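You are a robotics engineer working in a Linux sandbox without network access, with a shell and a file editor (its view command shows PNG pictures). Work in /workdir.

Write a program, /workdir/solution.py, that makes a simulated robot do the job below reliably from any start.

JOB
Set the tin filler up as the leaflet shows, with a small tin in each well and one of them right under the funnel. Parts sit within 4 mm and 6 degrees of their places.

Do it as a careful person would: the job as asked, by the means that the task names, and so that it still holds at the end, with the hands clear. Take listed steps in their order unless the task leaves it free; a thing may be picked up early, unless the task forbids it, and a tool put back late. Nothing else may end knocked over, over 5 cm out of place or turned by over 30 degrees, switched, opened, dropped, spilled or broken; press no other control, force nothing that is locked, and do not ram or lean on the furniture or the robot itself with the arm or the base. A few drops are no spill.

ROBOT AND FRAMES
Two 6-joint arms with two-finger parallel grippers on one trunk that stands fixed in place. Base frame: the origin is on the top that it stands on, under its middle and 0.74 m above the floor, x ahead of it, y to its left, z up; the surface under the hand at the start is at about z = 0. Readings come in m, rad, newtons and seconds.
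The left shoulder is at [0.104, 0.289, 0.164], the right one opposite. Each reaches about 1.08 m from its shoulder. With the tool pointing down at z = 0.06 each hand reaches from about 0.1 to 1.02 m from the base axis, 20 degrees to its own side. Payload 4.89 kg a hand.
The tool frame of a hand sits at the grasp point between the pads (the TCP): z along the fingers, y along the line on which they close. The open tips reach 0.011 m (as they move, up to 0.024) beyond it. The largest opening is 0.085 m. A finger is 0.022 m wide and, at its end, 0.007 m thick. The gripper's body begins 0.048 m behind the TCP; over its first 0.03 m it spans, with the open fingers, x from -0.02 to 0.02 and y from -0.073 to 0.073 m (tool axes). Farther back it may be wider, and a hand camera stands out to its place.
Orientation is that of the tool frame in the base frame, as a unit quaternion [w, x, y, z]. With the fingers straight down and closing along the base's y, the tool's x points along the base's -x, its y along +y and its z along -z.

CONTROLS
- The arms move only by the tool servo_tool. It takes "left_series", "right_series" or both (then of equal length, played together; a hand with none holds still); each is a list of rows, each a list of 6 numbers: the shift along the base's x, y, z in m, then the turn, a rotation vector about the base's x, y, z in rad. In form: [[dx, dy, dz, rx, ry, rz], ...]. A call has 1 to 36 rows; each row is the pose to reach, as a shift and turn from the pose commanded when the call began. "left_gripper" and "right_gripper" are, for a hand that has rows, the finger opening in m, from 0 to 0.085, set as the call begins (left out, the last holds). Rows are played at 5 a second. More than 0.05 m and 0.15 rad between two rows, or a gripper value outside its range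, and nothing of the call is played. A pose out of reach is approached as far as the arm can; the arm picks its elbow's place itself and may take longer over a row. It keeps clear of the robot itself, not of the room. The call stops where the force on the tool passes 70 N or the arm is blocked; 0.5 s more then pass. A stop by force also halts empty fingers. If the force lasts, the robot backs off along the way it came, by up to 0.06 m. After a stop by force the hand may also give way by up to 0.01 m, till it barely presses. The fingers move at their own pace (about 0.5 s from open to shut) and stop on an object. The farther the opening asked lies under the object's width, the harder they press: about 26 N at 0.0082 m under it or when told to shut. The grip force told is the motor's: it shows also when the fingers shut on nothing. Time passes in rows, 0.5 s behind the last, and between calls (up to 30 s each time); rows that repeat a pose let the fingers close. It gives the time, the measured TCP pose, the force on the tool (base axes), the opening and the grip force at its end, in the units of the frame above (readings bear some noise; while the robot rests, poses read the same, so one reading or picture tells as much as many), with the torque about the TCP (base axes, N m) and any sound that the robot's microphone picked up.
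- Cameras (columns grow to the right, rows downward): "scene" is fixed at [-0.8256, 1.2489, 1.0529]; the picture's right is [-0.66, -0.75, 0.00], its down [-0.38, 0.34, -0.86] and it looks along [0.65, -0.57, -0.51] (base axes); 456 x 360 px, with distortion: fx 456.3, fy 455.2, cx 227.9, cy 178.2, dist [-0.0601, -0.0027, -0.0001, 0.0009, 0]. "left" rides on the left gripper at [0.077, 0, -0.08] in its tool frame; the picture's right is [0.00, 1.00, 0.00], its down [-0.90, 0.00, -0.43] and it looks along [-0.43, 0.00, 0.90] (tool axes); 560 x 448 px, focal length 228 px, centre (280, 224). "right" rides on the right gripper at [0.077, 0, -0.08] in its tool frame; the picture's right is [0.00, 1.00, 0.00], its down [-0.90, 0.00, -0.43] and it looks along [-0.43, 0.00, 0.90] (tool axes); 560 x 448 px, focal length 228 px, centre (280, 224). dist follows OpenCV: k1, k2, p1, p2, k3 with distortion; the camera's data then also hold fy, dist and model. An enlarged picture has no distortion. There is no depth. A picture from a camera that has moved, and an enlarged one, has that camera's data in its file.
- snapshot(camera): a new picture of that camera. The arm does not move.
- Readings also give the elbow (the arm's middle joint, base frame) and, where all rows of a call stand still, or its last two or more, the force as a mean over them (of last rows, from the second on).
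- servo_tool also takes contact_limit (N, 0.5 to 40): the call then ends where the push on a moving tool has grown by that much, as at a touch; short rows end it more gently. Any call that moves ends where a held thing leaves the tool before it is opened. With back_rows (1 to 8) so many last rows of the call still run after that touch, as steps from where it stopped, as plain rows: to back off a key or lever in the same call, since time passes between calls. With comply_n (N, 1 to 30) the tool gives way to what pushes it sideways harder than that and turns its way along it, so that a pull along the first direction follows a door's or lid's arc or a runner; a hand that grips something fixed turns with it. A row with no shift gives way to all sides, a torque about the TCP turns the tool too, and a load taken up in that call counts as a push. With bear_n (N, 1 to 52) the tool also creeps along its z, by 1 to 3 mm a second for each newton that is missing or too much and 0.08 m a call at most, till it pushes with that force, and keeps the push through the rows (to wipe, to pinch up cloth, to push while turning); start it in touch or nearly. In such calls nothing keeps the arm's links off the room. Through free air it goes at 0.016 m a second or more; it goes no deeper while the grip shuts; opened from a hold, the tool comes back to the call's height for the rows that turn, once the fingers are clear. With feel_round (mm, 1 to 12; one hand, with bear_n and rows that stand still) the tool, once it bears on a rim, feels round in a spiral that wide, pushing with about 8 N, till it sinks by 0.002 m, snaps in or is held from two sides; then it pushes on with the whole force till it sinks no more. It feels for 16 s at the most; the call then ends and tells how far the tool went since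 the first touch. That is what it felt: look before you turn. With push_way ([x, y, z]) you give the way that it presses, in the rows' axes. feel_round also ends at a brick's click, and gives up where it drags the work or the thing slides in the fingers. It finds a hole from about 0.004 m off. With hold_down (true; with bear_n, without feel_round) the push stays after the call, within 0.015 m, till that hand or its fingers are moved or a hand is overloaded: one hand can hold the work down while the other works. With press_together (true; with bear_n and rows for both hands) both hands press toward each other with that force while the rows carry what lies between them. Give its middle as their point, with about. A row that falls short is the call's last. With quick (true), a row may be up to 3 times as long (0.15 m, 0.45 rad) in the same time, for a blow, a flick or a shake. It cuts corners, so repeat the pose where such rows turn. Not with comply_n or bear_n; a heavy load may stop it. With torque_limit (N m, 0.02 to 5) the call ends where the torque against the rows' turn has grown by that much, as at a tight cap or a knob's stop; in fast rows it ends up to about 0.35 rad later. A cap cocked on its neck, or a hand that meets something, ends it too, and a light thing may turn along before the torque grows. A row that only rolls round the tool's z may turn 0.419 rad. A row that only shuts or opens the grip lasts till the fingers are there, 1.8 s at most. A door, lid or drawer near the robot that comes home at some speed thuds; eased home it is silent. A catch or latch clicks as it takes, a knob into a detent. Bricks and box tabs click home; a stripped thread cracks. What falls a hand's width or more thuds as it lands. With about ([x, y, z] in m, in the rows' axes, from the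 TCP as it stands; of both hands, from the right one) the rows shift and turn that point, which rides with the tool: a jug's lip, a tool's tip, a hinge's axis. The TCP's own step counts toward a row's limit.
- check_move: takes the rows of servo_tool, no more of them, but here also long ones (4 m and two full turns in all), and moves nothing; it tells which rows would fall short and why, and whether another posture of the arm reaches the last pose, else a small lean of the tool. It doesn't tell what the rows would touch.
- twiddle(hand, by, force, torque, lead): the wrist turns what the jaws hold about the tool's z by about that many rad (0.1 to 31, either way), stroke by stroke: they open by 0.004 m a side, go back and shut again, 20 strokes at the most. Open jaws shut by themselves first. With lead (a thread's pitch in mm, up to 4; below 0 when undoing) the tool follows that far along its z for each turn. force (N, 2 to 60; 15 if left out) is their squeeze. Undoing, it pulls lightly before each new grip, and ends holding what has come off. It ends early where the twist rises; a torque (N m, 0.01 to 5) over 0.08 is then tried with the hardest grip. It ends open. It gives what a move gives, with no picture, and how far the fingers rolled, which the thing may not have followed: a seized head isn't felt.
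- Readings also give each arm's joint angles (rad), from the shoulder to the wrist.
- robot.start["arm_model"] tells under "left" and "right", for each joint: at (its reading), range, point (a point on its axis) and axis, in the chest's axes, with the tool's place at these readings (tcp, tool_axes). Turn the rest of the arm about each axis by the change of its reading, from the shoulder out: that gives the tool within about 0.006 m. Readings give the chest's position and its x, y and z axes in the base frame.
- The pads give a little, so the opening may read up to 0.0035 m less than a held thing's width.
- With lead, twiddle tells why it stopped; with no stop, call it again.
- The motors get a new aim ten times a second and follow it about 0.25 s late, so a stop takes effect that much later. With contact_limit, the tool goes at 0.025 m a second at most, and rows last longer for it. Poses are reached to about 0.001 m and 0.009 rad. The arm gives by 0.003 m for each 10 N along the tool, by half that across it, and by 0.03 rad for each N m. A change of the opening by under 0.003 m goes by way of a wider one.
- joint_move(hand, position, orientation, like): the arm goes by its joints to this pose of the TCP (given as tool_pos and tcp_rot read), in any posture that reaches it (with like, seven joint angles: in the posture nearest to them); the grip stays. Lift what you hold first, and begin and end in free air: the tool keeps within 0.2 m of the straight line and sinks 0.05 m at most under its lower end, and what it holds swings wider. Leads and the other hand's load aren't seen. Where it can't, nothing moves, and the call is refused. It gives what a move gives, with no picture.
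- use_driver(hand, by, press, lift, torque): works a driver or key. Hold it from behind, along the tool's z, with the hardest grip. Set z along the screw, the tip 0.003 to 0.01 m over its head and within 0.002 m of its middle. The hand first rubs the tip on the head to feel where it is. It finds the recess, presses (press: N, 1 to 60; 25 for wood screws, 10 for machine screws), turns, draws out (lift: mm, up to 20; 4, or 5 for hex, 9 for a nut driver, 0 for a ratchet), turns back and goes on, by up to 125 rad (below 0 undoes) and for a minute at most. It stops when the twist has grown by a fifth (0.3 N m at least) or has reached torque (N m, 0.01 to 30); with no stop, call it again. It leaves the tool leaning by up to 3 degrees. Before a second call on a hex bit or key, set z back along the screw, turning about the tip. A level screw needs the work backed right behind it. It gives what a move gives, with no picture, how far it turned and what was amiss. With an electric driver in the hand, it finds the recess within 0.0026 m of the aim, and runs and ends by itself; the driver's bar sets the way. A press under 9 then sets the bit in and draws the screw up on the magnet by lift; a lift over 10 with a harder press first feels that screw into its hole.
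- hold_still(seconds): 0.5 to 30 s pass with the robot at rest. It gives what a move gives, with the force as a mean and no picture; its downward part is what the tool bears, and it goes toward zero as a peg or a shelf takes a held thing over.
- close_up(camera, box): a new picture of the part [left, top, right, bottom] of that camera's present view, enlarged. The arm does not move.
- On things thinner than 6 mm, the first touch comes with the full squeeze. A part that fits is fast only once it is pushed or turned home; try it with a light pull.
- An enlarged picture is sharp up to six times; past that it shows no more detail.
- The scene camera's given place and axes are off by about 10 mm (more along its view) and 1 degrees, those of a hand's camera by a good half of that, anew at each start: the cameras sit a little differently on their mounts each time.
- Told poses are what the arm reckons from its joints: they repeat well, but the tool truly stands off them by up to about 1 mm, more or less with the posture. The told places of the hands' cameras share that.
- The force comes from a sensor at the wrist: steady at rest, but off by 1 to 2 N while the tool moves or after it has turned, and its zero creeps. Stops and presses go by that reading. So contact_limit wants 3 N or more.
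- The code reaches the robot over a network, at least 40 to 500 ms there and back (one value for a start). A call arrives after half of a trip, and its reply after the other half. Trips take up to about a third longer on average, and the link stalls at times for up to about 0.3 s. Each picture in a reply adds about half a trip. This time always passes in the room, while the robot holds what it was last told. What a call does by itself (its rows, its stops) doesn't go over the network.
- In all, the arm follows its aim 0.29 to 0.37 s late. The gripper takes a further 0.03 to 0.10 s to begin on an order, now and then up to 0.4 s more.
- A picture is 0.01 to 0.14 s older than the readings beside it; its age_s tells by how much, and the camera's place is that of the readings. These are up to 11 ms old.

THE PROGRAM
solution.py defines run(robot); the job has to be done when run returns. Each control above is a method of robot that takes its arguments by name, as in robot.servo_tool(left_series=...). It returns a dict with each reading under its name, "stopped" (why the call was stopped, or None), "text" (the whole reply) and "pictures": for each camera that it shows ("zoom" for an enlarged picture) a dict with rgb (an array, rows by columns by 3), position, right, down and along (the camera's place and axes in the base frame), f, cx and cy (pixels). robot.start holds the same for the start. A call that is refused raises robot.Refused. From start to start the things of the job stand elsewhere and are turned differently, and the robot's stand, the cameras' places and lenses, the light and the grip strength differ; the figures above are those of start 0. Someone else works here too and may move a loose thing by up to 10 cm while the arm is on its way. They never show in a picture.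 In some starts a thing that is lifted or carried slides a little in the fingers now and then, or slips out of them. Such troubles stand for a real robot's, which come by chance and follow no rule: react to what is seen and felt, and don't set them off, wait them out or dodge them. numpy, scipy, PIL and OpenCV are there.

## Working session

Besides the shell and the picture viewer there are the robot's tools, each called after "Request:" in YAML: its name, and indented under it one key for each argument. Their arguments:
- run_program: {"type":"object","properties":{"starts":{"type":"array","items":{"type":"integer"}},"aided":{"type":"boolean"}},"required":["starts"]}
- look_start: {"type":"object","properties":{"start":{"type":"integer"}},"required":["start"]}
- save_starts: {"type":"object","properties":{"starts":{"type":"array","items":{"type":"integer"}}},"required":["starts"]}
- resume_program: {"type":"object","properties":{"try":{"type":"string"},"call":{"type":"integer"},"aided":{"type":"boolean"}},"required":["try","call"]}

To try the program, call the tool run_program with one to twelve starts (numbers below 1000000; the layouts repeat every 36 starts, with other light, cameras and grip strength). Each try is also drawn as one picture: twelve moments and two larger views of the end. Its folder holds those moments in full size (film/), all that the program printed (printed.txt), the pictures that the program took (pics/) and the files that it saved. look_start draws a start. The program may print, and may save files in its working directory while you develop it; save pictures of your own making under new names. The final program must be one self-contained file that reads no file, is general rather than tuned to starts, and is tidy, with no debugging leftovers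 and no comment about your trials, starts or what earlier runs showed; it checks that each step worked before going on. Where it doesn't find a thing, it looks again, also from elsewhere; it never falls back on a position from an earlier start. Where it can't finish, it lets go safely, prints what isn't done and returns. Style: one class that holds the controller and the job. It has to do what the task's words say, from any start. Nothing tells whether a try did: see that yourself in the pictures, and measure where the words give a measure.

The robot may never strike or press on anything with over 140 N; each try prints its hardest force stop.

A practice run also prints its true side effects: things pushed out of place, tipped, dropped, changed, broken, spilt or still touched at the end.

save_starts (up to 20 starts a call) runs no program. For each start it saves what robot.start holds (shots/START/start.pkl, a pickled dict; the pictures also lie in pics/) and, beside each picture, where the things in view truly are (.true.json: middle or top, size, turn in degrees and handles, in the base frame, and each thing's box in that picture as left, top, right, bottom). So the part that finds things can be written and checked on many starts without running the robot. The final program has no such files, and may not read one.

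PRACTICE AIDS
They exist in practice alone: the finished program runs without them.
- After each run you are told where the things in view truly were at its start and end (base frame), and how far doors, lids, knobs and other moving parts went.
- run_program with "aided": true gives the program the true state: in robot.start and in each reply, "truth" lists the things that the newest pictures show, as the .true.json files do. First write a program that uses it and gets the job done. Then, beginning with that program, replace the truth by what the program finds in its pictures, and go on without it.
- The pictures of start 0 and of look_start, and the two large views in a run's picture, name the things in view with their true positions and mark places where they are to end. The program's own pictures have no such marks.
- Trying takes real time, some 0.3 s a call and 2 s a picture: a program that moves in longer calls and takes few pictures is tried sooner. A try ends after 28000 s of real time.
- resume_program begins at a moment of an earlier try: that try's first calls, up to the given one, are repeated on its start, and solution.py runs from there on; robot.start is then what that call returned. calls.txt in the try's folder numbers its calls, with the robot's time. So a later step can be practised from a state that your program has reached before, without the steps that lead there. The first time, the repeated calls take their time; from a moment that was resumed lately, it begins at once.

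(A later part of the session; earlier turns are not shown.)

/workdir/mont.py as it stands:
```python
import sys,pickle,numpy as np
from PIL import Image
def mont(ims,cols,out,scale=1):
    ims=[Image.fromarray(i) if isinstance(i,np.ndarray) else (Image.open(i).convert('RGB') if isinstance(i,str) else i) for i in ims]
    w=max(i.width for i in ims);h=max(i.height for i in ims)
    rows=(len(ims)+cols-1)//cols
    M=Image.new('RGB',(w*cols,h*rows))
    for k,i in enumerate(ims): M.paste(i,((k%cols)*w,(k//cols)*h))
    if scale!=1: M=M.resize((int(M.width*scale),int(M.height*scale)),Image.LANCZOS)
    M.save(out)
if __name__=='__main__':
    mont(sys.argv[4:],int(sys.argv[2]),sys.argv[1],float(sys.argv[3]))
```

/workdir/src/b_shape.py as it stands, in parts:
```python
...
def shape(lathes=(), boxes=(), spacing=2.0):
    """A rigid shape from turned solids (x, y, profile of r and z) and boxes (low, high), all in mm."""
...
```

Request:
run_program:
  starts: [0,2,7,8,10,11,12,15,20,21,24,26]
  aided: true

```text
start 0: the program ran to its end; ended at 50 s after 43 calls; force stops 0; side effects: none; picture: runs/006_start0/film.png
truly, at the start (base frame, m): filler base middle [0.308, 0.087, 0.018], turned 9.0 degrees; turntable middle [0.415, -0.195, 0.028], turned -65.0 degrees; small tin middle [0.273, -0.123, 0.015], turned -90.0 degrees; small tin middle [0.16, -0.166, 0.01], turned 175.0 degrees; small tin middle [0.249, -0.282, 0.015], turned -148.0 degrees; filler post middle [0.258, 0.397, 0.056], turned -91.0 degrees; filler post middle [0.256, 0.337, 0.056], turned -91.0 degrees; funnel bridge middle [0.37, 0.479, 0.023], turned -2.0 degrees; dropping funnel middle [0.342, 0.265, 0.033], turned 110.0 degrees; filler leaflet middle [0.64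, -0.105, 0.133], turned -90.0 degrees; black parts tray middle [0.365, -0.195, 0.006], turned -90.0 degrees; pink sock middle [0.547, 0.601, 0.011], its own corners (two of the hem, then the upper outer ends) [[0.469, 0.563, 0.003], [0.573, 0.598, 0.019], [0.566, 0.584, 0.002], [0.55, 0.603, 0.001]], the middle of its top edge [0.549, 0.682, 0.005], 45% lying open; pink sock middle [0.615, 0.308, 0.016], its own corners (two of the hem, then the upper outer ends) [[0.684, 0.298, 0.01], [0.577, 0.288, 0.049], [0.658, 0.307, 0.002], [0.659, 0.252, 0.009]], the middle of its top edge [0.611, 0.352, 0.001], 40% lying open; door lever middle [0.772, 0.811, 0.281], turned to -0.0 degrees (shut 0.0, open 40.0); grey parts tray middle [0.368, 0.409, 0.045], turned -91.0 degrees
truly, at the end (base frame, m): filler base middle [0.308, 0.087, 0.018], turned 9.0 degrees; turntable middle [0.415, -0.195, 0.028], turned -65.0 degrees; small tin middle [0.273, -0.123, 0.015], turned -90.0 degrees; small tin middle [0.16, -0.166, 0.01], turned 175.0 degrees; small tin middle [0.249, -0.282, 0.015], turned -148.0 degrees; filler post middle [0.258, 0.397, 0.056], turned -91.0 degrees; filler post middle [0.256, 0.337, 0.056], turned -91.0 degrees; funnel bridge middle [0.37, 0.479, 0.023], turned -2.0 degrees; dropping funnel middle [0.342, 0.265, 0.033], turned 110.0 degrees; plunger middle [0.277, 0.271, 0.04], turned -150.0 degrees; grey parts tray middle [0.368, 0.409, 0.045], turned -91.0 degrees
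truly, parts that move: door lever turns from 0 (shut) to 40 (open) degrees: -0 at the start, -0 to -0 on the way, -0 at the end
31 3

start 2: the program ran to its end; ended at 57 s after 42 calls; force stops 0; side effects: none; picture: runs/006_start2/film.png
truly, at the start (base frame, m): filler base middle [0.366, 0.045, 0.018], turned -90.0 degrees; turntable middle [0.415, -0.245, 0.028], turned -65.0 degrees; small tin middle [0.175, -0.105, 0.01], turned 28.0 degrees; small tin middle [0.097, -0.199, 0.01], turned -123.0 degrees; small tin middle [0.248, -0.305, 0.015], turned -14.0 degrees; filler post middle [0.249, 0.327, 0.056], turned -85.0 degrees; filler post middle [0.255, 0.267, 0.056], turned -85.0 degrees; funnel bridge middle [0.179, 0.259, 0.012], turned 89.0 degrees; dropping funnel middle [0.452, 0.311, 0.06], turned -85.0 degrees; plunger middle [0.321, 0.257, 0.034], turned -126.0 degrees; filler leaflet middle [0.645, -0.154, 0.133], turned -89.0 degrees; pink sock middle [0.547, 0.551, 0.011], its own corners (two of the hem, then the upper outer ends) [[0.469, 0.513, 0.003], [0.573, 0.548, 0.019], [0.566, 0.534, 0.002], [0.55, 0.553, 0.001]], the middle of its top edge [0.549, 0.632, 0.005], 45% lying open; pink sock middle [0.615, 0.258, 0.016], its own corners (two of the hem, then the upper outer ends) [[0.684, 0.248, 0.01], [0.577, 0.238, 0.049], [0.658, 0.257, 0.002], [0.659, 0.202, 0.009]], the middle of its top edge [0.611, 0.302, 0.001], 40% lying open; grey parts tray middle [0.357, 0.352, 0.045], turned -85.0 degrees; black parts tray middle [0.365, -0.245, 0.006], turned -90.0 degrees; cream muslin middle [0.33, 0.554, 0.017], its own corners [[0.439, 0.52, 0.001], [0.339, 0.538, 0.001], [0.252, 0.637, 0.002], [0.359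, 0.506, 0.051]], 24% lying open
truly, at the end (base frame, m): filler base middle [0.366, 0.045, 0.018], turned -90.0 degrees; turntable middle [0.415, -0.245, 0.028], turned -65.0 degrees; small tin middle [0.175, -0.105, 0.01], turned 28.0 degrees; small tin middle [0.097, -0.199, 0.01], turned -123.0 degrees; small tin middle [0.248, -0.305, 0.015], turned -14.0 degrees; filler post middle [0.249, 0.327, 0.056], turned -85.0 degrees; filler post middle [0.255, 0.267, 0.056], turned -85.0 degrees; funnel bridge middle [0.179, 0.259, 0.012], turned 89.0 degrees; dropping funnel middle [0.452, 0.311, 0.06], turned -85.0 degrees; plunger middle [0.321, 0.257, 0.034], turned -126.0 degrees; grey parts tray middle [0.357, 0.352, 0.045], turned -85.0 degrees
truly, parts that move: door lever turns from 0 (shut) to 40 (open) degrees: -0 at the start, -0 to -0 on the way, -0 at the end
31 3

start 7: the program ran to its end; ended at 49 s after 43 calls; force stops 0; side effects: none; picture: runs/006_start7/film.png
truly, at the start (base frame, m): filler base middle [0.265, -0.049, 0.018], turned -166.0 degrees; turntable middle [0.365, -0.345, 0.028], turned -65.0 degrees; small tin middle [0.104, -0.247, 0.01], turned 2.0 degrees; small tin middle [0.223, -0.417, 0.015], turned -90.0 degrees; filler post middle [0.224, 0.175, 0.056], turned -94.0 degrees; funnel bridge middle [0.343, 0.313, 0.023], turned -4.0 degrees; dropping funnel middle [0.425, 0.188, 0.06], turned -94.0 degrees; plunger middle [0.32, 0.194, 0.065], turned -94.0 degrees; filler leaflet middle [0.59, -0.255, 0.133], turned -90.0 degrees; pink sock middle [0.565, 0.159, 0.016], its own corners (two of the hem, then the upper outer ends) [[0.634, 0.148, 0.01], [0.527, 0.139, 0.049], [0.608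, 0.157, 0.002], [0.609, 0.102, 0.009]], the middle of its top edge [0.561, 0.202, 0.001], 40% lying open; black parts tray middle [0.315, -0.345, 0.006], turned -90.0 degrees; green face cloth middle [0.28, -0.575, 0.031], its own corners [[0.306, -0.53, 0.003], [0.206, -0.542, 0.003], [0.218, -0.625, 0.003], [0.384, -0.568, 0.005]], 18% lying open; grey parts tray middle [0.338, 0.243, 0.045], turned -94.0 degrees
truly, at the end (base frame, m): filler base middle [0.265, -0.049, 0.018], turned -166.0 degrees; turntable middle [0.365, -0.345, 0.028], turned -65.0 degrees; small tin middle [0.104, -0.247, 0.01], turned 2.0 degrees; small tin middle [0.223, -0.345, 0.015], turned -90.0 degrees; small tin middle [0.223, -0.417, 0.015], turned -90.0 degrees; filler post middle [0.228, 0.235, 0.056], turned -94.0 degrees; filler post middle [0.224, 0.175, 0.056], turned -94.0 degrees; funnel bridge middle [0.343, 0.313, 0.023], turned -4.0 degrees; dropping funnel middle [0.425, 0.188, 0.06], turned -94.0 degrees; plunger middle [0.32, 0.194, 0.065], turned -94.0 degrees; grey parts tray middle [0.338, 0.243, 0.045], turned -94.0 degrees; pink sock middle [0.565, 0.159, 0.016], its own corners (two of the hem, then the upper outer ends) [[0.634, 0.148, 0.01], [0.527, 0.139, 0.049], [0.608, 0.157, 0.002], [0.609, 0.102, 0.009]], the middle of its top edge [0.561, 0.202, 0.001], 40% lying open; cream muslin middle [0.28, 0.454, 0.017], its own corners [[0.389, 0.42, 0.001], [0.289, 0.439, 0.001], [0.201, 0.537, 0.002], [0.309, 0.406, 0.051]], 24% lying open
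truly, parts that move: door lever turns from 0 (shut) to 40 (open) degrees: -0 at the start, -0 to -0 on the way, -0 at the end
31 3

start 8: the program ran to its end; ended at 51 s after 43 calls; force stops 0; side effects: none; picture: runs/006_start8/film.png
truly, at the start (base frame, m): filler base middle [0.322, 0.055, 0.018], turned -84.0 degrees; turntable middle [0.365, -0.245, 0.028], turned -65.0 degrees; small tin middle [0.196, -0.156, 0.015], turned 102.0 degrees; small tin middle [0.223, -0.245, 0.015], turned -90.0 degrees; small tin middle [0.027, -0.278, 0.01], turned -84.0 degrees; filler post middle [0.219, 0.33, 0.056], turned -86.0 degrees; filler post middle [0.223, 0.27, 0.056], turned -86.0 degrees; funnel bridge middle [0.322, 0.423, 0.023], turned 4.0 degrees; dropping funnel middle [0.421, 0.31, 0.06], turned -86.0 degrees; plunger middle [0.134, 0.033, 0.029], turned -19.0 degrees; filler leaflet middle [0.59, -0.155, 0.133], turned -90.0 degrees; pink sock middle [0.565, 0.258, 0.016], its own corners (two of the hem, then the upper outer ends) [[0.634, 0.248, 0.01], [0.527, 0.238, 0.049], [0.608, 0.257, 0.002], [0.609, 0.202, 0.009]], the middle of its top edge [0.561, 0.302, 0.001], 40% lying open; grey parts tray middle [0.328, 0.353, 0.045], turned -86.0 degrees; pink sock middle [0.497, 0.551, 0.011], its own corners (two of the hem, then the upper outer ends) [[0.419, 0.513, 0.003], [0.523, 0.548, 0.019], [0.516, 0.534, 0.002], [0.5, 0.553, 0.001]], the middle of its top edge [0.499, 0.632, 0.005], 45% lying open; cream muslin middle [0.28, 0.554, 0.017], its own corners [[0.389, 0.52, 0.001], [0.289, 0.538, 0.001], [0.202, 0.637, 0.002], [0.309, 0.506, 0.051]], 24% lying open; black parts tray middle [0.315, -0.245, 0.006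], turned -90.0 degrees
truly, at the end (base frame, m): filler base middle [0.322, 0.055, 0.018], turned -84.0 degrees; turntable middle [0.365, -0.245, 0.028], turned -65.0 degrees; small tin middle [0.196, -0.156, 0.015], turned 102.0 degrees; small tin middle [0.223, -0.245, 0.015], turned -90.0 degrees; small tin middle [0.027, -0.278, 0.01], turned -84.0 degrees; filler post middle [0.219, 0.33, 0.056], turned -86.0 degrees; filler post middle [0.223, 0.27, 0.056], turned -86.0 degrees; funnel bridge middle [0.322, 0.423, 0.023], turned 4.0 degrees; dropping funnel middle [0.421, 0.31, 0.06], turned -86.0 degrees; plunger middle [0.134, 0.033, 0.029], turned -19.0 degrees; grey parts tray middle [0.328, 0.353, 0.045], turned -86.0 degrees; pink sock middle [0.565, 0.258, 0.016], its own corners (two of the hem, then the upper outer ends) [[0.634, 0.248, 0.01], [0.527, 0.238, 0.049], [0.608, 0.257, 0.002], [0.609, 0.202, 0.009]], the middle of its top edge [0.561, 0.302, 0.001], 40% lying open
31 3

start 10: the program ran to its end; ended at 63 s after 43 calls; force stops 0; side effects: none; picture: runs/006_start10/film.png
truly, at the start (base frame, m): filler base middle [0.373, 0.051, 0.018], turned -91.0 degrees; turntable middle [0.375, -0.229, 0.028], turned -67.0 degrees; small tin middle [0.236, -0.153, 0.015], turned -92.0 degrees; small tin middle [0.149, -0.176, 0.01], turned 175.0 degrees; small tin middle [0.231, -0.297, 0.015], turned -92.0 degrees; filler post middle [0.277, 0.333, 0.056], turned -95.0 degrees; filler post middle [0.272, 0.273, 0.056], turned -95.0 degrees; funnel bridge middle [0.492, 0.402, 0.021], turned -18.0 degrees; dropping funnel middle [0.387, 0.208, 0.034], turned -42.0 degrees; plunger middle [0.158, 0.206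, 0.029], turned -97.0 degrees; filler leaflet middle [0.605, -0.27, 0.133], turned -92.0 degrees; pink sock middle [0.615, 0.258, 0.016], its own corners (two of the hem, then the upper outer ends) [[0.684, 0.248, 0.01], [0.577, 0.238, 0.049], [0.658, 0.257, 0.002], [0.659, 0.202, 0.009]], the middle of its top edge [0.611, 0.302, 0.001], 40% lying open; pink sock middle [0.547, 0.551, 0.011], its own corners (two of the hem, then the upper outer ends) [[0.469, 0.513, 0.003], [0.573, 0.548, 0.019], [0.566, 0.534, 0.002], [0.55, 0.553, 0.001]], the middle of its top edge [0.549, 0.632, 0.005], 45% lying open; grey parts tray middle [0.388, 0.339, 0.045], turned -95.0 degrees; door lever middle [0.772, 0.761, 0.281], turned to -0.0 degrees (shut 0.0, open 40.0); cream muslin middle [0.33, 0.554, 0.017], its own corners [[0.439, 0.52, 0.001], [0.339, 0.538, 0.001], [0.252, 0.637, 0.002], [0.359, 0.506, 0.051]], 24% lying open
truly, at the end (base frame, m): filler base middle [0.373, 0.051, 0.018], turned -91.0 degrees; turntable middle [0.375, -0.229, 0.028], turned -67.0 degrees; small tin middle [0.236, -0.153, 0.015], turned -92.0 degrees; small tin middle [0.149, -0.176, 0.01], turned 175.0 degrees; small tin middle [0.231, -0.297, 0.015], turned -92.0 degrees; filler post middle [0.277, 0.333, 0.056], turned -95.0 degrees; filler post middle [0.272, 0.273, 0.056], turned -95.0 degrees; funnel bridge middle [0.492, 0.402, 0.021], turned -18.0 degrees; dropping funnel middle [0.387, 0.208, 0.034], turned -42.0 degrees; plunger middle [0.158, 0.206, 0.029], turned -97.0 degrees; grey parts tray middle [0.388, 0.339, 0.045], turned -95.0 degrees
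truly, parts that move: door lever turns from 0 (shut) to 40 (open) degrees: -0 at the start, -0 to -0 on the way, -0 at the end
31 3

start 11: the program ran to its end; ended at 60 s after 43 calls; force stops 0; side effects: none; picture: runs/006_start11/film.png
truly, at the start (base frame, m): filler base middle [0.336, 0.085, 0.018], turned -85.0 degrees; turntable middle [0.415, -0.195, 0.028], turned -65.0 degrees; small tin middle [0.139, -0.14, 0.01], turned -45.0 degrees; small tin middle [0.273, -0.195, 0.015], turned -90.0 degrees; small tin middle [0.273, -0.267, 0.015], turned -90.0 degrees; filler post middle [0.247, 0.38, 0.056], turned -89.0 degrees; filler post middle [0.248, 0.32, 0.056], turned -89.0 degrees; funnel bridge middle [0.251, 0.461, 0.021], turned -9.0 degrees; dropping funnel middle [0.401, 0.254, 0.03], turned 175.0 degrees; plunger middle [0.309, 0.314, 0.034], turned -137.0 degrees; filler leaflet middle [0.64, -0.105, 0.133], turned -90.0 degrees; pink sock middle [0.615, 0.308, 0.016], its own corners (two of the hem, then the upper outer ends) [[0.684, 0.298, 0.01], [0.577, 0.288, 0.049], [0.658, 0.307, 0.002], [0.659, 0.252, 0.009]], the middle of its top edge [0.611, 0.352, 0.001], 40% lying open; black parts tray middle [0.365, -0.195, 0.006], turned -90.0 degrees; pink sock middle [0.547, 0.601, 0.011], its own corners (two of the hem, then the upper outer ends) [[0.469, 0.563, 0.003], [0.573, 0.598, 0.019], [0.566, 0.584, 0.002], [0.55, 0.603, 0.001]], the middle of its top edge [0.549, 0.682, 0.005], 45% lying open; grey parts tray middle [0.357, 0.397, 0.045], turned -89.0 degrees; cream muslin middle [0.33, 0.604, 0.017], its own corners [[0.439, 0.57, 0.001], [0.339, 0.588, 0.001], [0.252, 0.687, 0.002], [0.359,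 0.556, 0.051]], 24% lying open
truly, at the end (base frame, m): filler base middle [0.336, 0.085, 0.018], turned -85.0 degrees; turntable middle [0.415, -0.195, 0.028], turned -65.0 degrees; small tin middle [0.139, -0.14, 0.01], turned -45.0 degrees; small tin middle [0.273, -0.195, 0.015], turned -90.0 degrees; small tin middle [0.273, -0.267, 0.015], turned -90.0 degrees; filler post middle [0.247, 0.38, 0.056], turned -89.0 degrees; filler post middle [0.248, 0.32, 0.056], turned -89.0 degrees; funnel bridge middle [0.251, 0.461, 0.021], turned -9.0 degrees; dropping funnel middle [0.401, 0.254, 0.03], turned 175.0 degrees; plunger middle [0.309, 0.314, 0.034], turned -137.0 degrees; grey parts tray middle [0.357, 0.397, 0.045], turned -89.0 degrees
31 3

start 12: the program ran to its end; ended at 50 s after 43 calls; force stops 0; side effects: none; picture: runs/006_start12/film.png
truly, at the start (base frame, m): filler base middle [0.256, 0.097, 0.018], turned -19.0 degrees; turntable middle [0.415, -0.195, 0.028], turned -65.0 degrees; small tin middle [0.142, -0.098, 0.01], turned -100.0 degrees; small tin middle [0.115, -0.244, 0.01], turned 32.0 degrees; small tin middle [0.273, -0.267, 0.015], turned -90.0 degrees; filler post middle [0.259, 0.38, 0.056], turned -89.0 degrees; filler post middle [0.26, 0.32, 0.056], turned -89.0 degrees; funnel bridge middle [0.368, 0.466, 0.023], turned 1.0 degrees; dropping funnel middle [0.569, 0.197, 0.053], turned -99.0 degrees; plunger middle [0.355, 0.346, 0.065], turned -89.0 degrees; filler leaflet middle [0.64, -0.105, 0.133], turned -90.0 degrees; pink sock middle [0.615, 0.309, 0.016], its own corners (two of the hem, then the upper outer ends) [[0.684, 0.298, 0.01], [0.577, 0.289, 0.049], [0.658, 0.307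, 0.002], [0.659, 0.252, 0.009]], the middle of its top edge [0.611, 0.353, 0.001], 40% lying open; grey parts tray middle [0.369, 0.396, 0.045], turned -89.0 degrees; black parts tray middle [0.365, -0.195, 0.006], turned -90.0 degrees
truly, at the end (base frame, m): filler base middle [0.256, 0.097, 0.018], turned -19.0 degrees; turntable middle [0.415, -0.195, 0.028], turned -65.0 degrees; small tin middle [0.142, -0.098, 0.01], turned -100.0 degrees; small tin middle [0.115, -0.244, 0.01], turned 32.0 degrees; small tin middle [0.273, -0.267, 0.015], turned -90.0 degrees; filler post middle [0.259, 0.38, 0.056], turned -89.0 degrees; filler post middle [0.26, 0.32, 0.056], turned -89.0 degrees; funnel bridge middle [0.368, 0.466, 0.023], turned 1.0 degrees; dropping funnel middle [0.569, 0.197, 0.053], turned -99.0 degrees; plunger middle [0.355, 0.346, 0.065], turned -89.0 degrees; grey parts tray middle [0.369, 0.396, 0.045], turned -89.0 degrees
31 3

start 15: the program ran to its end; ended at 65 s after 43 calls; force stops 0; side effects: none; picture: runs/006_start15/film.png
truly, at the start (base frame, m): filler base middle [0.348, 0.095, 0.018], turned 89.0 degrees; turntable middle [0.417, -0.181, 0.028], turned -65.0 degrees; small tin middle [0.276, -0.108, 0.015], turned -90.0 degrees; small tin middle [0.152, -0.09, 0.01], turned 169.0 degrees; small tin middle [0.123, -0.24, 0.01], turned 45.0 degrees; filler post middle [0.255, 0.37, 0.056], turned -90.0 degrees; filler post middle [0.255, 0.31, 0.056], turned -90.0 degrees; funnel bridge middle [0.365, 0.455, 0.023], turned 0.0 degrees; dropping funnel middle [0.557, 0.367, 0.027], turned -70.0 degrees; plunger middle [0.35, 0.335, 0.065], turned -90.0 degrees; filler leaflet middle [0.64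, -0.105, 0.133], turned -90.0 degrees; pink sock middle [0.615, 0.308, 0.016], its own corners (two of the hem, then the upper outer ends) [[0.685, 0.297, 0.01], [0.577, 0.288, 0.049], [0.658, 0.307, 0.002], [0.659, 0.252, 0.009]], the middle of its top edge [0.611, 0.352, 0.001], 41% lying open; grey parts tray middle [0.365, 0.385, 0.045], turned -90.0 degrees; pink sock middle [0.547, 0.601, 0.011], its own corners (two of the hem, then the upper outer ends) [[0.469, 0.563, 0.003], [0.573, 0.598, 0.019], [0.566, 0.584, 0.002], [0.55, 0.603, 0.001]], the middle of its top edge [0.549, 0.682, 0.005], 45% lying open; black parts tray middle [0.367, -0.181, 0.006], turned -90.0 degrees; cream muslin middle [0.33, 0.604, 0.017], its own corners [[0.439, 0.57, 0.001], [0.339, 0.588, 0.001], [0.252, 0.687, 0.002], [0.359, 0.556, 0.051]], 24% lying open
truly, at the end (base frame, m): filler base middle [0.348, 0.095, 0.018], turned 89.0 degrees; turntable middle [0.417, -0.181, 0.028], turned -65.0 degrees; small tin middle [0.276, -0.108, 0.015], turned -90.0 degrees; small tin middle [0.152, -0.09, 0.01], turned 169.0 degrees; small tin middle [0.123, -0.24, 0.01], turned 45.0 degrees; filler post middle [0.255, 0.37, 0.056], turned -90.0 degrees; filler post middle [0.255, 0.31, 0.056], turned -90.0 degrees; funnel bridge middle [0.365, 0.455, 0.023], turned 0.0 degrees; dropping funnel middle [0.557, 0.367, 0.027], turned -70.0 degrees; plunger middle [0.35, 0.335, 0.065], turned -90.0 degrees; grey parts tray middle [0.365, 0.385, 0.045], turned -90.0 degrees
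31 3

start 20: the program ran to its end; ended at 63 s after 43 calls; force stops 0; side effects: none; picture: runs/006_start20/film.png
truly, at the start (base frame, m): filler base middle [0.208, 0.075, 0.018], turned -5.0 degrees; turntable middle [0.412, -0.21, 0.028], turned 10.0 degrees; small tin middle [0.273, -0.123, 0.015], turned -90.0 degrees; small tin middle [0.273, -0.267, 0.015], turned -90.0 degrees; filler post middle [0.255, 0.37, 0.056], turned -90.0 degrees; filler post middle [0.255, 0.31, 0.056], turned -90.0 degrees; funnel bridge middle [0.365, 0.455, 0.023], turned 0.0 degrees; dropping funnel middle [0.462, 0.246, 0.053], turned 44.0 degrees; plunger middle [0.303, 0.311, 0.024], turned 15.0 degrees; filler leaflet middle [0.641, -0.077, 0.133], turned -89.0 degrees; pink sock middle [0.615, 0.308, 0.016], its own corners (two of the hem, then the upper outer ends) [[0.684, 0.298, 0.01], [0.577, 0.288, 0.049], [0.658, 0.307, 0.002], [0.659, 0.252, 0.009]], the middle of its top edge [0.611, 0.352, 0.001], 40% lying open; grey parts tray middle [0.365, 0.385, 0.045], turned -90.0 degrees; black parts tray middle [0.365, -0.195, 0.006], turned -90.0 degrees; pink sock middle [0.547, 0.601, 0.011], its own corners (two of the hem, then the upper outer ends) [[0.469, 0.563, 0.003], [0.573, 0.598, 0.019], [0.566, 0.584, 0.002], [0.55, 0.603, 0.001]], the middle of its top edge [0.549, 0.682, 0.005], 45% lying open
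truly, at the end (base frame, m): filler base middle [0.208, 0.075, 0.018], turned -5.0 degrees; turntable middle [0.412, -0.21, 0.028], turned 10.0 degrees; small tin middle [0.273, -0.123, 0.015], turned -90.0 degrees; small tin middle [0.148, -0.129, 0.01], turned -42.0 degrees; small tin middle [0.273, -0.267, 0.015], turned -90.0 degrees; filler post middle [0.255, 0.37, 0.056], turned -90.0 degrees; filler post middle [0.255, 0.31, 0.056], turned -90.0 degrees; funnel bridge middle [0.365, 0.455, 0.023], turned 0.0 degrees; dropping funnel middle [0.462, 0.246, 0.053], turned 44.0 degrees; plunger middle [0.303, 0.311, 0.024], turned 15.0 degrees; grey parts tray middle [0.365, 0.385, 0.045], turned -90.0 degrees
31 3

start 21: the program ran to its end; ended at 56 s after 43 calls; force stops 0; side effects: none; picture: runs/006_start21/film.png
truly, at the start (base frame, m): filler base middle [0.359, 0.092, 0.018], turned -86.0 degrees; turntable middle [0.415, -0.195, 0.028], turned -65.0 degrees; small tin middle [0.18, 0.008, 0.01], turned -174.0 degrees; filler post middle [0.282, 0.387, 0.056], turned -88.0 degrees; filler post middle [0.284, 0.327, 0.056], turned -88.0 degrees; funnel bridge middle [0.389, 0.476, 0.023], turned 2.0 degrees; dropping funnel middle [0.483, 0.359, 0.06], turned -88.0 degrees; plunger middle [0.175, 0.265, 0.04], turned 53.0 degrees; filler leaflet middle [0.647, -0.104, 0.133], turned -89.0 degrees; grey parts tray middle [0.391, 0.406, 0.045], turned -88.0 degrees; pink sock middle [0.615, 0.308, 0.016], its own corners (two of the hem, then the upper outer ends) [[0.684, 0.298, 0.01], [0.577, 0.288, 0.049], [0.658, 0.307, 0.002], [0.659, 0.252, 0.009]], the middle of its top edge [0.611, 0.352, 0.001], 40% lying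 open; pink sock middle [0.547, 0.601, 0.011], its own corners (two of the hem, then the upper outer ends) [[0.469, 0.563, 0.003], [0.573, 0.598, 0.019], [0.566, 0.584, 0.002], [0.55, 0.603, 0.001]], the middle of its top edge [0.549, 0.682, 0.005], 45% lying open; cream muslin middle [0.33, 0.604, 0.017], its own corners [[0.439, 0.57, 0.001], [0.339, 0.588, 0.001], [0.252, 0.687, 0.002], [0.359, 0.556, 0.051]], 24% lying open; black parts tray middle [0.365, -0.195, 0.006], turned -90.0 degrees
truly, at the end (base frame, m): filler base middle [0.359, 0.092, 0.018], turned -86.0 degrees; turntable middle [0.415, -0.195, 0.028], turned -65.0 degrees; small tin middle [0.18, 0.008, 0.01], turned -174.0 degrees; small tin middle [0.154, -0.266, 0.01], turned 100.0 degrees; small tin middle [0.273, -0.267, 0.015], turned -90.0 degrees; filler post middle [0.282, 0.387, 0.056], turned -88.0 degrees; filler post middle [0.284, 0.327, 0.056], turned -88.0 degrees; funnel bridge middle [0.389, 0.476, 0.023], turned 2.0 degrees; dropping funnel middle [0.483, 0.359, 0.06], turned -88.0 degrees; plunger middle [0.175, 0.265, 0.04], turned 53.0 degrees; grey parts tray middle [0.391, 0.406, 0.045], turned -88.0 degrees
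31 3

start 24: the program ran to its end; ended at 50 s after 43 calls; force stops 0; side effects: none; picture: runs/006_start24/film.png
truly, at the start (base frame, m): filler base middle [0.304, -0.027, 0.018], turned 174.0 degrees; turntable middle [0.417, -0.327, 0.028], turned -66.0 degrees; small tin middle [0.247, -0.326, 0.015], turned -100.0 degrees; small tin middle [0.274, -0.396, 0.015], turned -91.0 degrees; filler post middle [0.281, 0.274, 0.056], turned -93.0 degrees; filler post middle [0.278, 0.214, 0.056], turned -93.0 degrees; funnel bridge middle [0.337, 0.374, 0.021], turned 176.0 degrees; dropping funnel middle [0.439, 0.131, 0.029], turned 167.0 degrees; plunger middle [0.084, 0.262, 0.029], turned -119.0 degrees; pink sock middle [0.615, 0.209, 0.016], its own corners (two of the hem, then the upper outer ends) [[0.684, 0.198, 0.01], [0.577, 0.189, 0.049], [0.658, 0.207, 0.002], [0.659, 0.152, 0.009]], the middle of its top edge [0.611, 0.253, 0.001], 40% lying open; filler leaflet middle [0.646, -0.219, 0.133], turned -90.0 degrees; grey parts tray middle [0.392, 0.283, 0.045], turned -93.0 degrees; black parts tray middle [0.367, -0.326, 0.006], turned -91.0 degrees; pink sock middle [0.547, 0.502, 0.011], its own corners (two of the hem, then the upper outer ends) [[0.469, 0.464, 0.003], [0.572, 0.498, 0.019], [0.566, 0.484, 0.002], [0.55, 0.504, 0.001]], the middle of its top edge [0.549, 0.582, 0.005], 45% lying open; green face cloth middle [0.33, -0.525, 0.031], its own corners [[0.356, -0.48, 0.003], [0.256, -0.492, 0.003], [0.268, -0.575, 0.003], [0.434, -0.518, 0.005]], 18% lying open
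truly, at the end (base frame, m): filler base middle [0.304, -0.027, 0.018], turned 174.0 degrees; turntable middle [0.417, -0.327, 0.028], turned -66.0 degrees; small tin middle [0.142, -0.238, 0.01], turned -77.0 degrees; small tin middle [0.247, -0.326, 0.015], turned -100.0 degrees; small tin middle [0.274, -0.396, 0.015], turned -91.0 degrees; filler post middle [0.281, 0.274, 0.056], turned -93.0 degrees; filler post middle [0.278, 0.214, 0.056], turned -93.0 degrees; funnel bridge middle [0.337, 0.374, 0.021], turned 176.0 degrees; dropping funnel middle [0.439, 0.131, 0.029], turned 167.0 degrees; plunger middle [0.084, 0.262, 0.029], turned -119.0 degrees; grey parts tray middle [0.392, 0.283, 0.045], turned -93.0 degrees
31 3

start 26: the program ran to its end; ended at 46 s after 43 calls; force stops 0; side effects: none; picture: runs/006_start26/film.png
truly, at the start (base frame, m): filler base middle [0.284, 0.004, 0.018], turned -98.0 degrees; turntable middle [0.434, -0.292, 0.028], turned -90.0 degrees; small tin middle [0.304, -0.317, 0.015], turned 7.0 degrees; small tin middle [0.177, -0.354, 0.01], turned 94.0 degrees; filler post middle [0.255, 0.27, 0.056], turned -90.0 degrees; filler post middle [0.255, 0.21, 0.056], turned -90.0 degrees; funnel bridge middle [0.407, 0.32, 0.02], turned 12.0 degrees; dropping funnel middle [0.546, 0.051, 0.053], turned -57.0 degrees; pink sock middle [0.615, 0.209, 0.016], its own corners (two of the hem, then the upper outer ends) [[0.684, 0.198, 0.01], [0.577, 0.189, 0.049], [0.658, 0.207, 0.002], [0.659, 0.152, 0.009]], the middle of its top edge [0.611, 0.253, 0.001], 40% lying open; filler leaflet middle [0.641, -0.22, 0.133], turned -89.0 degrees; black parts tray middle [0.373, -0.316, 0.006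], turned -91.0 degrees; grey parts tray middle [0.365, 0.285, 0.045], turned -90.0 degrees; green face cloth middle [0.33, -0.525, 0.031], its own corners [[0.356, -0.48, 0.003], [0.256, -0.492, 0.003], [0.268, -0.575, 0.003], [0.434, -0.518, 0.005]], 18% lying open; pink sock middle [0.547, 0.502, 0.011], its own corners (two of the hem, then the upper outer ends) [[0.469, 0.464, 0.003], [0.572, 0.498, 0.019], [0.566, 0.484, 0.002], [0.55, 0.504, 0.001]], the middle of its top edge [0.549, 0.582, 0.005], 45% lying open
truly, at the end (base frame, m): filler base middle [0.284, 0.004, 0.018], turned -98.0 degrees; turntable middle [0.434, -0.292, 0.028], turned -90.0 degrees; small tin middle [0.18, -0.183, 0.01], turned 90.0 degrees; small tin middle [0.304, -0.317, 0.015], turned 7.0 degrees; small tin middle [0.177, -0.354, 0.01], turned 94.0 degrees; filler post middle [0.255, 0.27, 0.056], turned -90.0 degrees; filler post middle [0.255, 0.21, 0.056], turned -90.0 degrees; funnel bridge middle [0.407, 0.32, 0.02], turned 12.0 degrees; dropping funnel middle [0.546, 0.051, 0.053], turned -57.0 degrees; plunger middle [0.215, 0.262, 0.022], turned 134.0 degrees; grey parts tray middle [0.365, 0.285, 0.045], turned -90.0 degrees
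31 3
```

```bash
cd /workdir; du -sh runs; df -h . | tail -1
```

```text
535M	runs
/dev/vda        252G  2.0G   80G   3% /
```

```bash
cd /workdir
python3 -c "
from mont import *
import glob
ims=[]
for s in (0,2,7,8,10,11,12,15,20,21,24,26):
    D=pickle.load(open(f'runs/006_start{s}/log.pkl','rb'))
    W=[l for l in D['log'] if l['pic']['f']<230]
    ims.append(W[-1]['pic']['rgb'][:300,60:500].copy())
    if s==26: print([t for t in D['truth'] if t['name']=='plunger'], [(round(l['pic']['f']),l['pic']['rgb'].shape[:2]) for l in D['log']])
mont(ims,4,'v/a.png')
"
```

```text
[{'name': 'plunger', 'centre': [0.215, 0.262, 0.022], 'size': [0.058, 0.058, 0.115], 'yaw': 134.0, 'tilt': 75, 'foot_top_z': [-0.03, 0.073], 'n': 30}] [(228, (448, 560)), (420, (448, 560)), (420, (448, 560)), (228, (448, 560)), (579, (448, 560)), (497, (448, 560)), (464, (448, 560)), (382, (448, 560)), (228, (448, 560)), (576, (448, 560)), (414, (448, 560)), (579, (448, 560)), (416, (448, 560)), (228, (448, 560)), (379, (448, 560)), (537, (448, 560)), (416, (448, 560)), (573, (448, 560)), (228, (448, 560)), (420, (448, 560)), (228, (448, 560)), (518, (448, 560)), (402, (448, 560)), (485, (448, 560)), (228, (448, 560)), (455, (448, 560)), (455, (448, 560)), (228, (448, 560)), (497, (448, 560)), (534, (448, 560)), (380, (448, 560))]
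```

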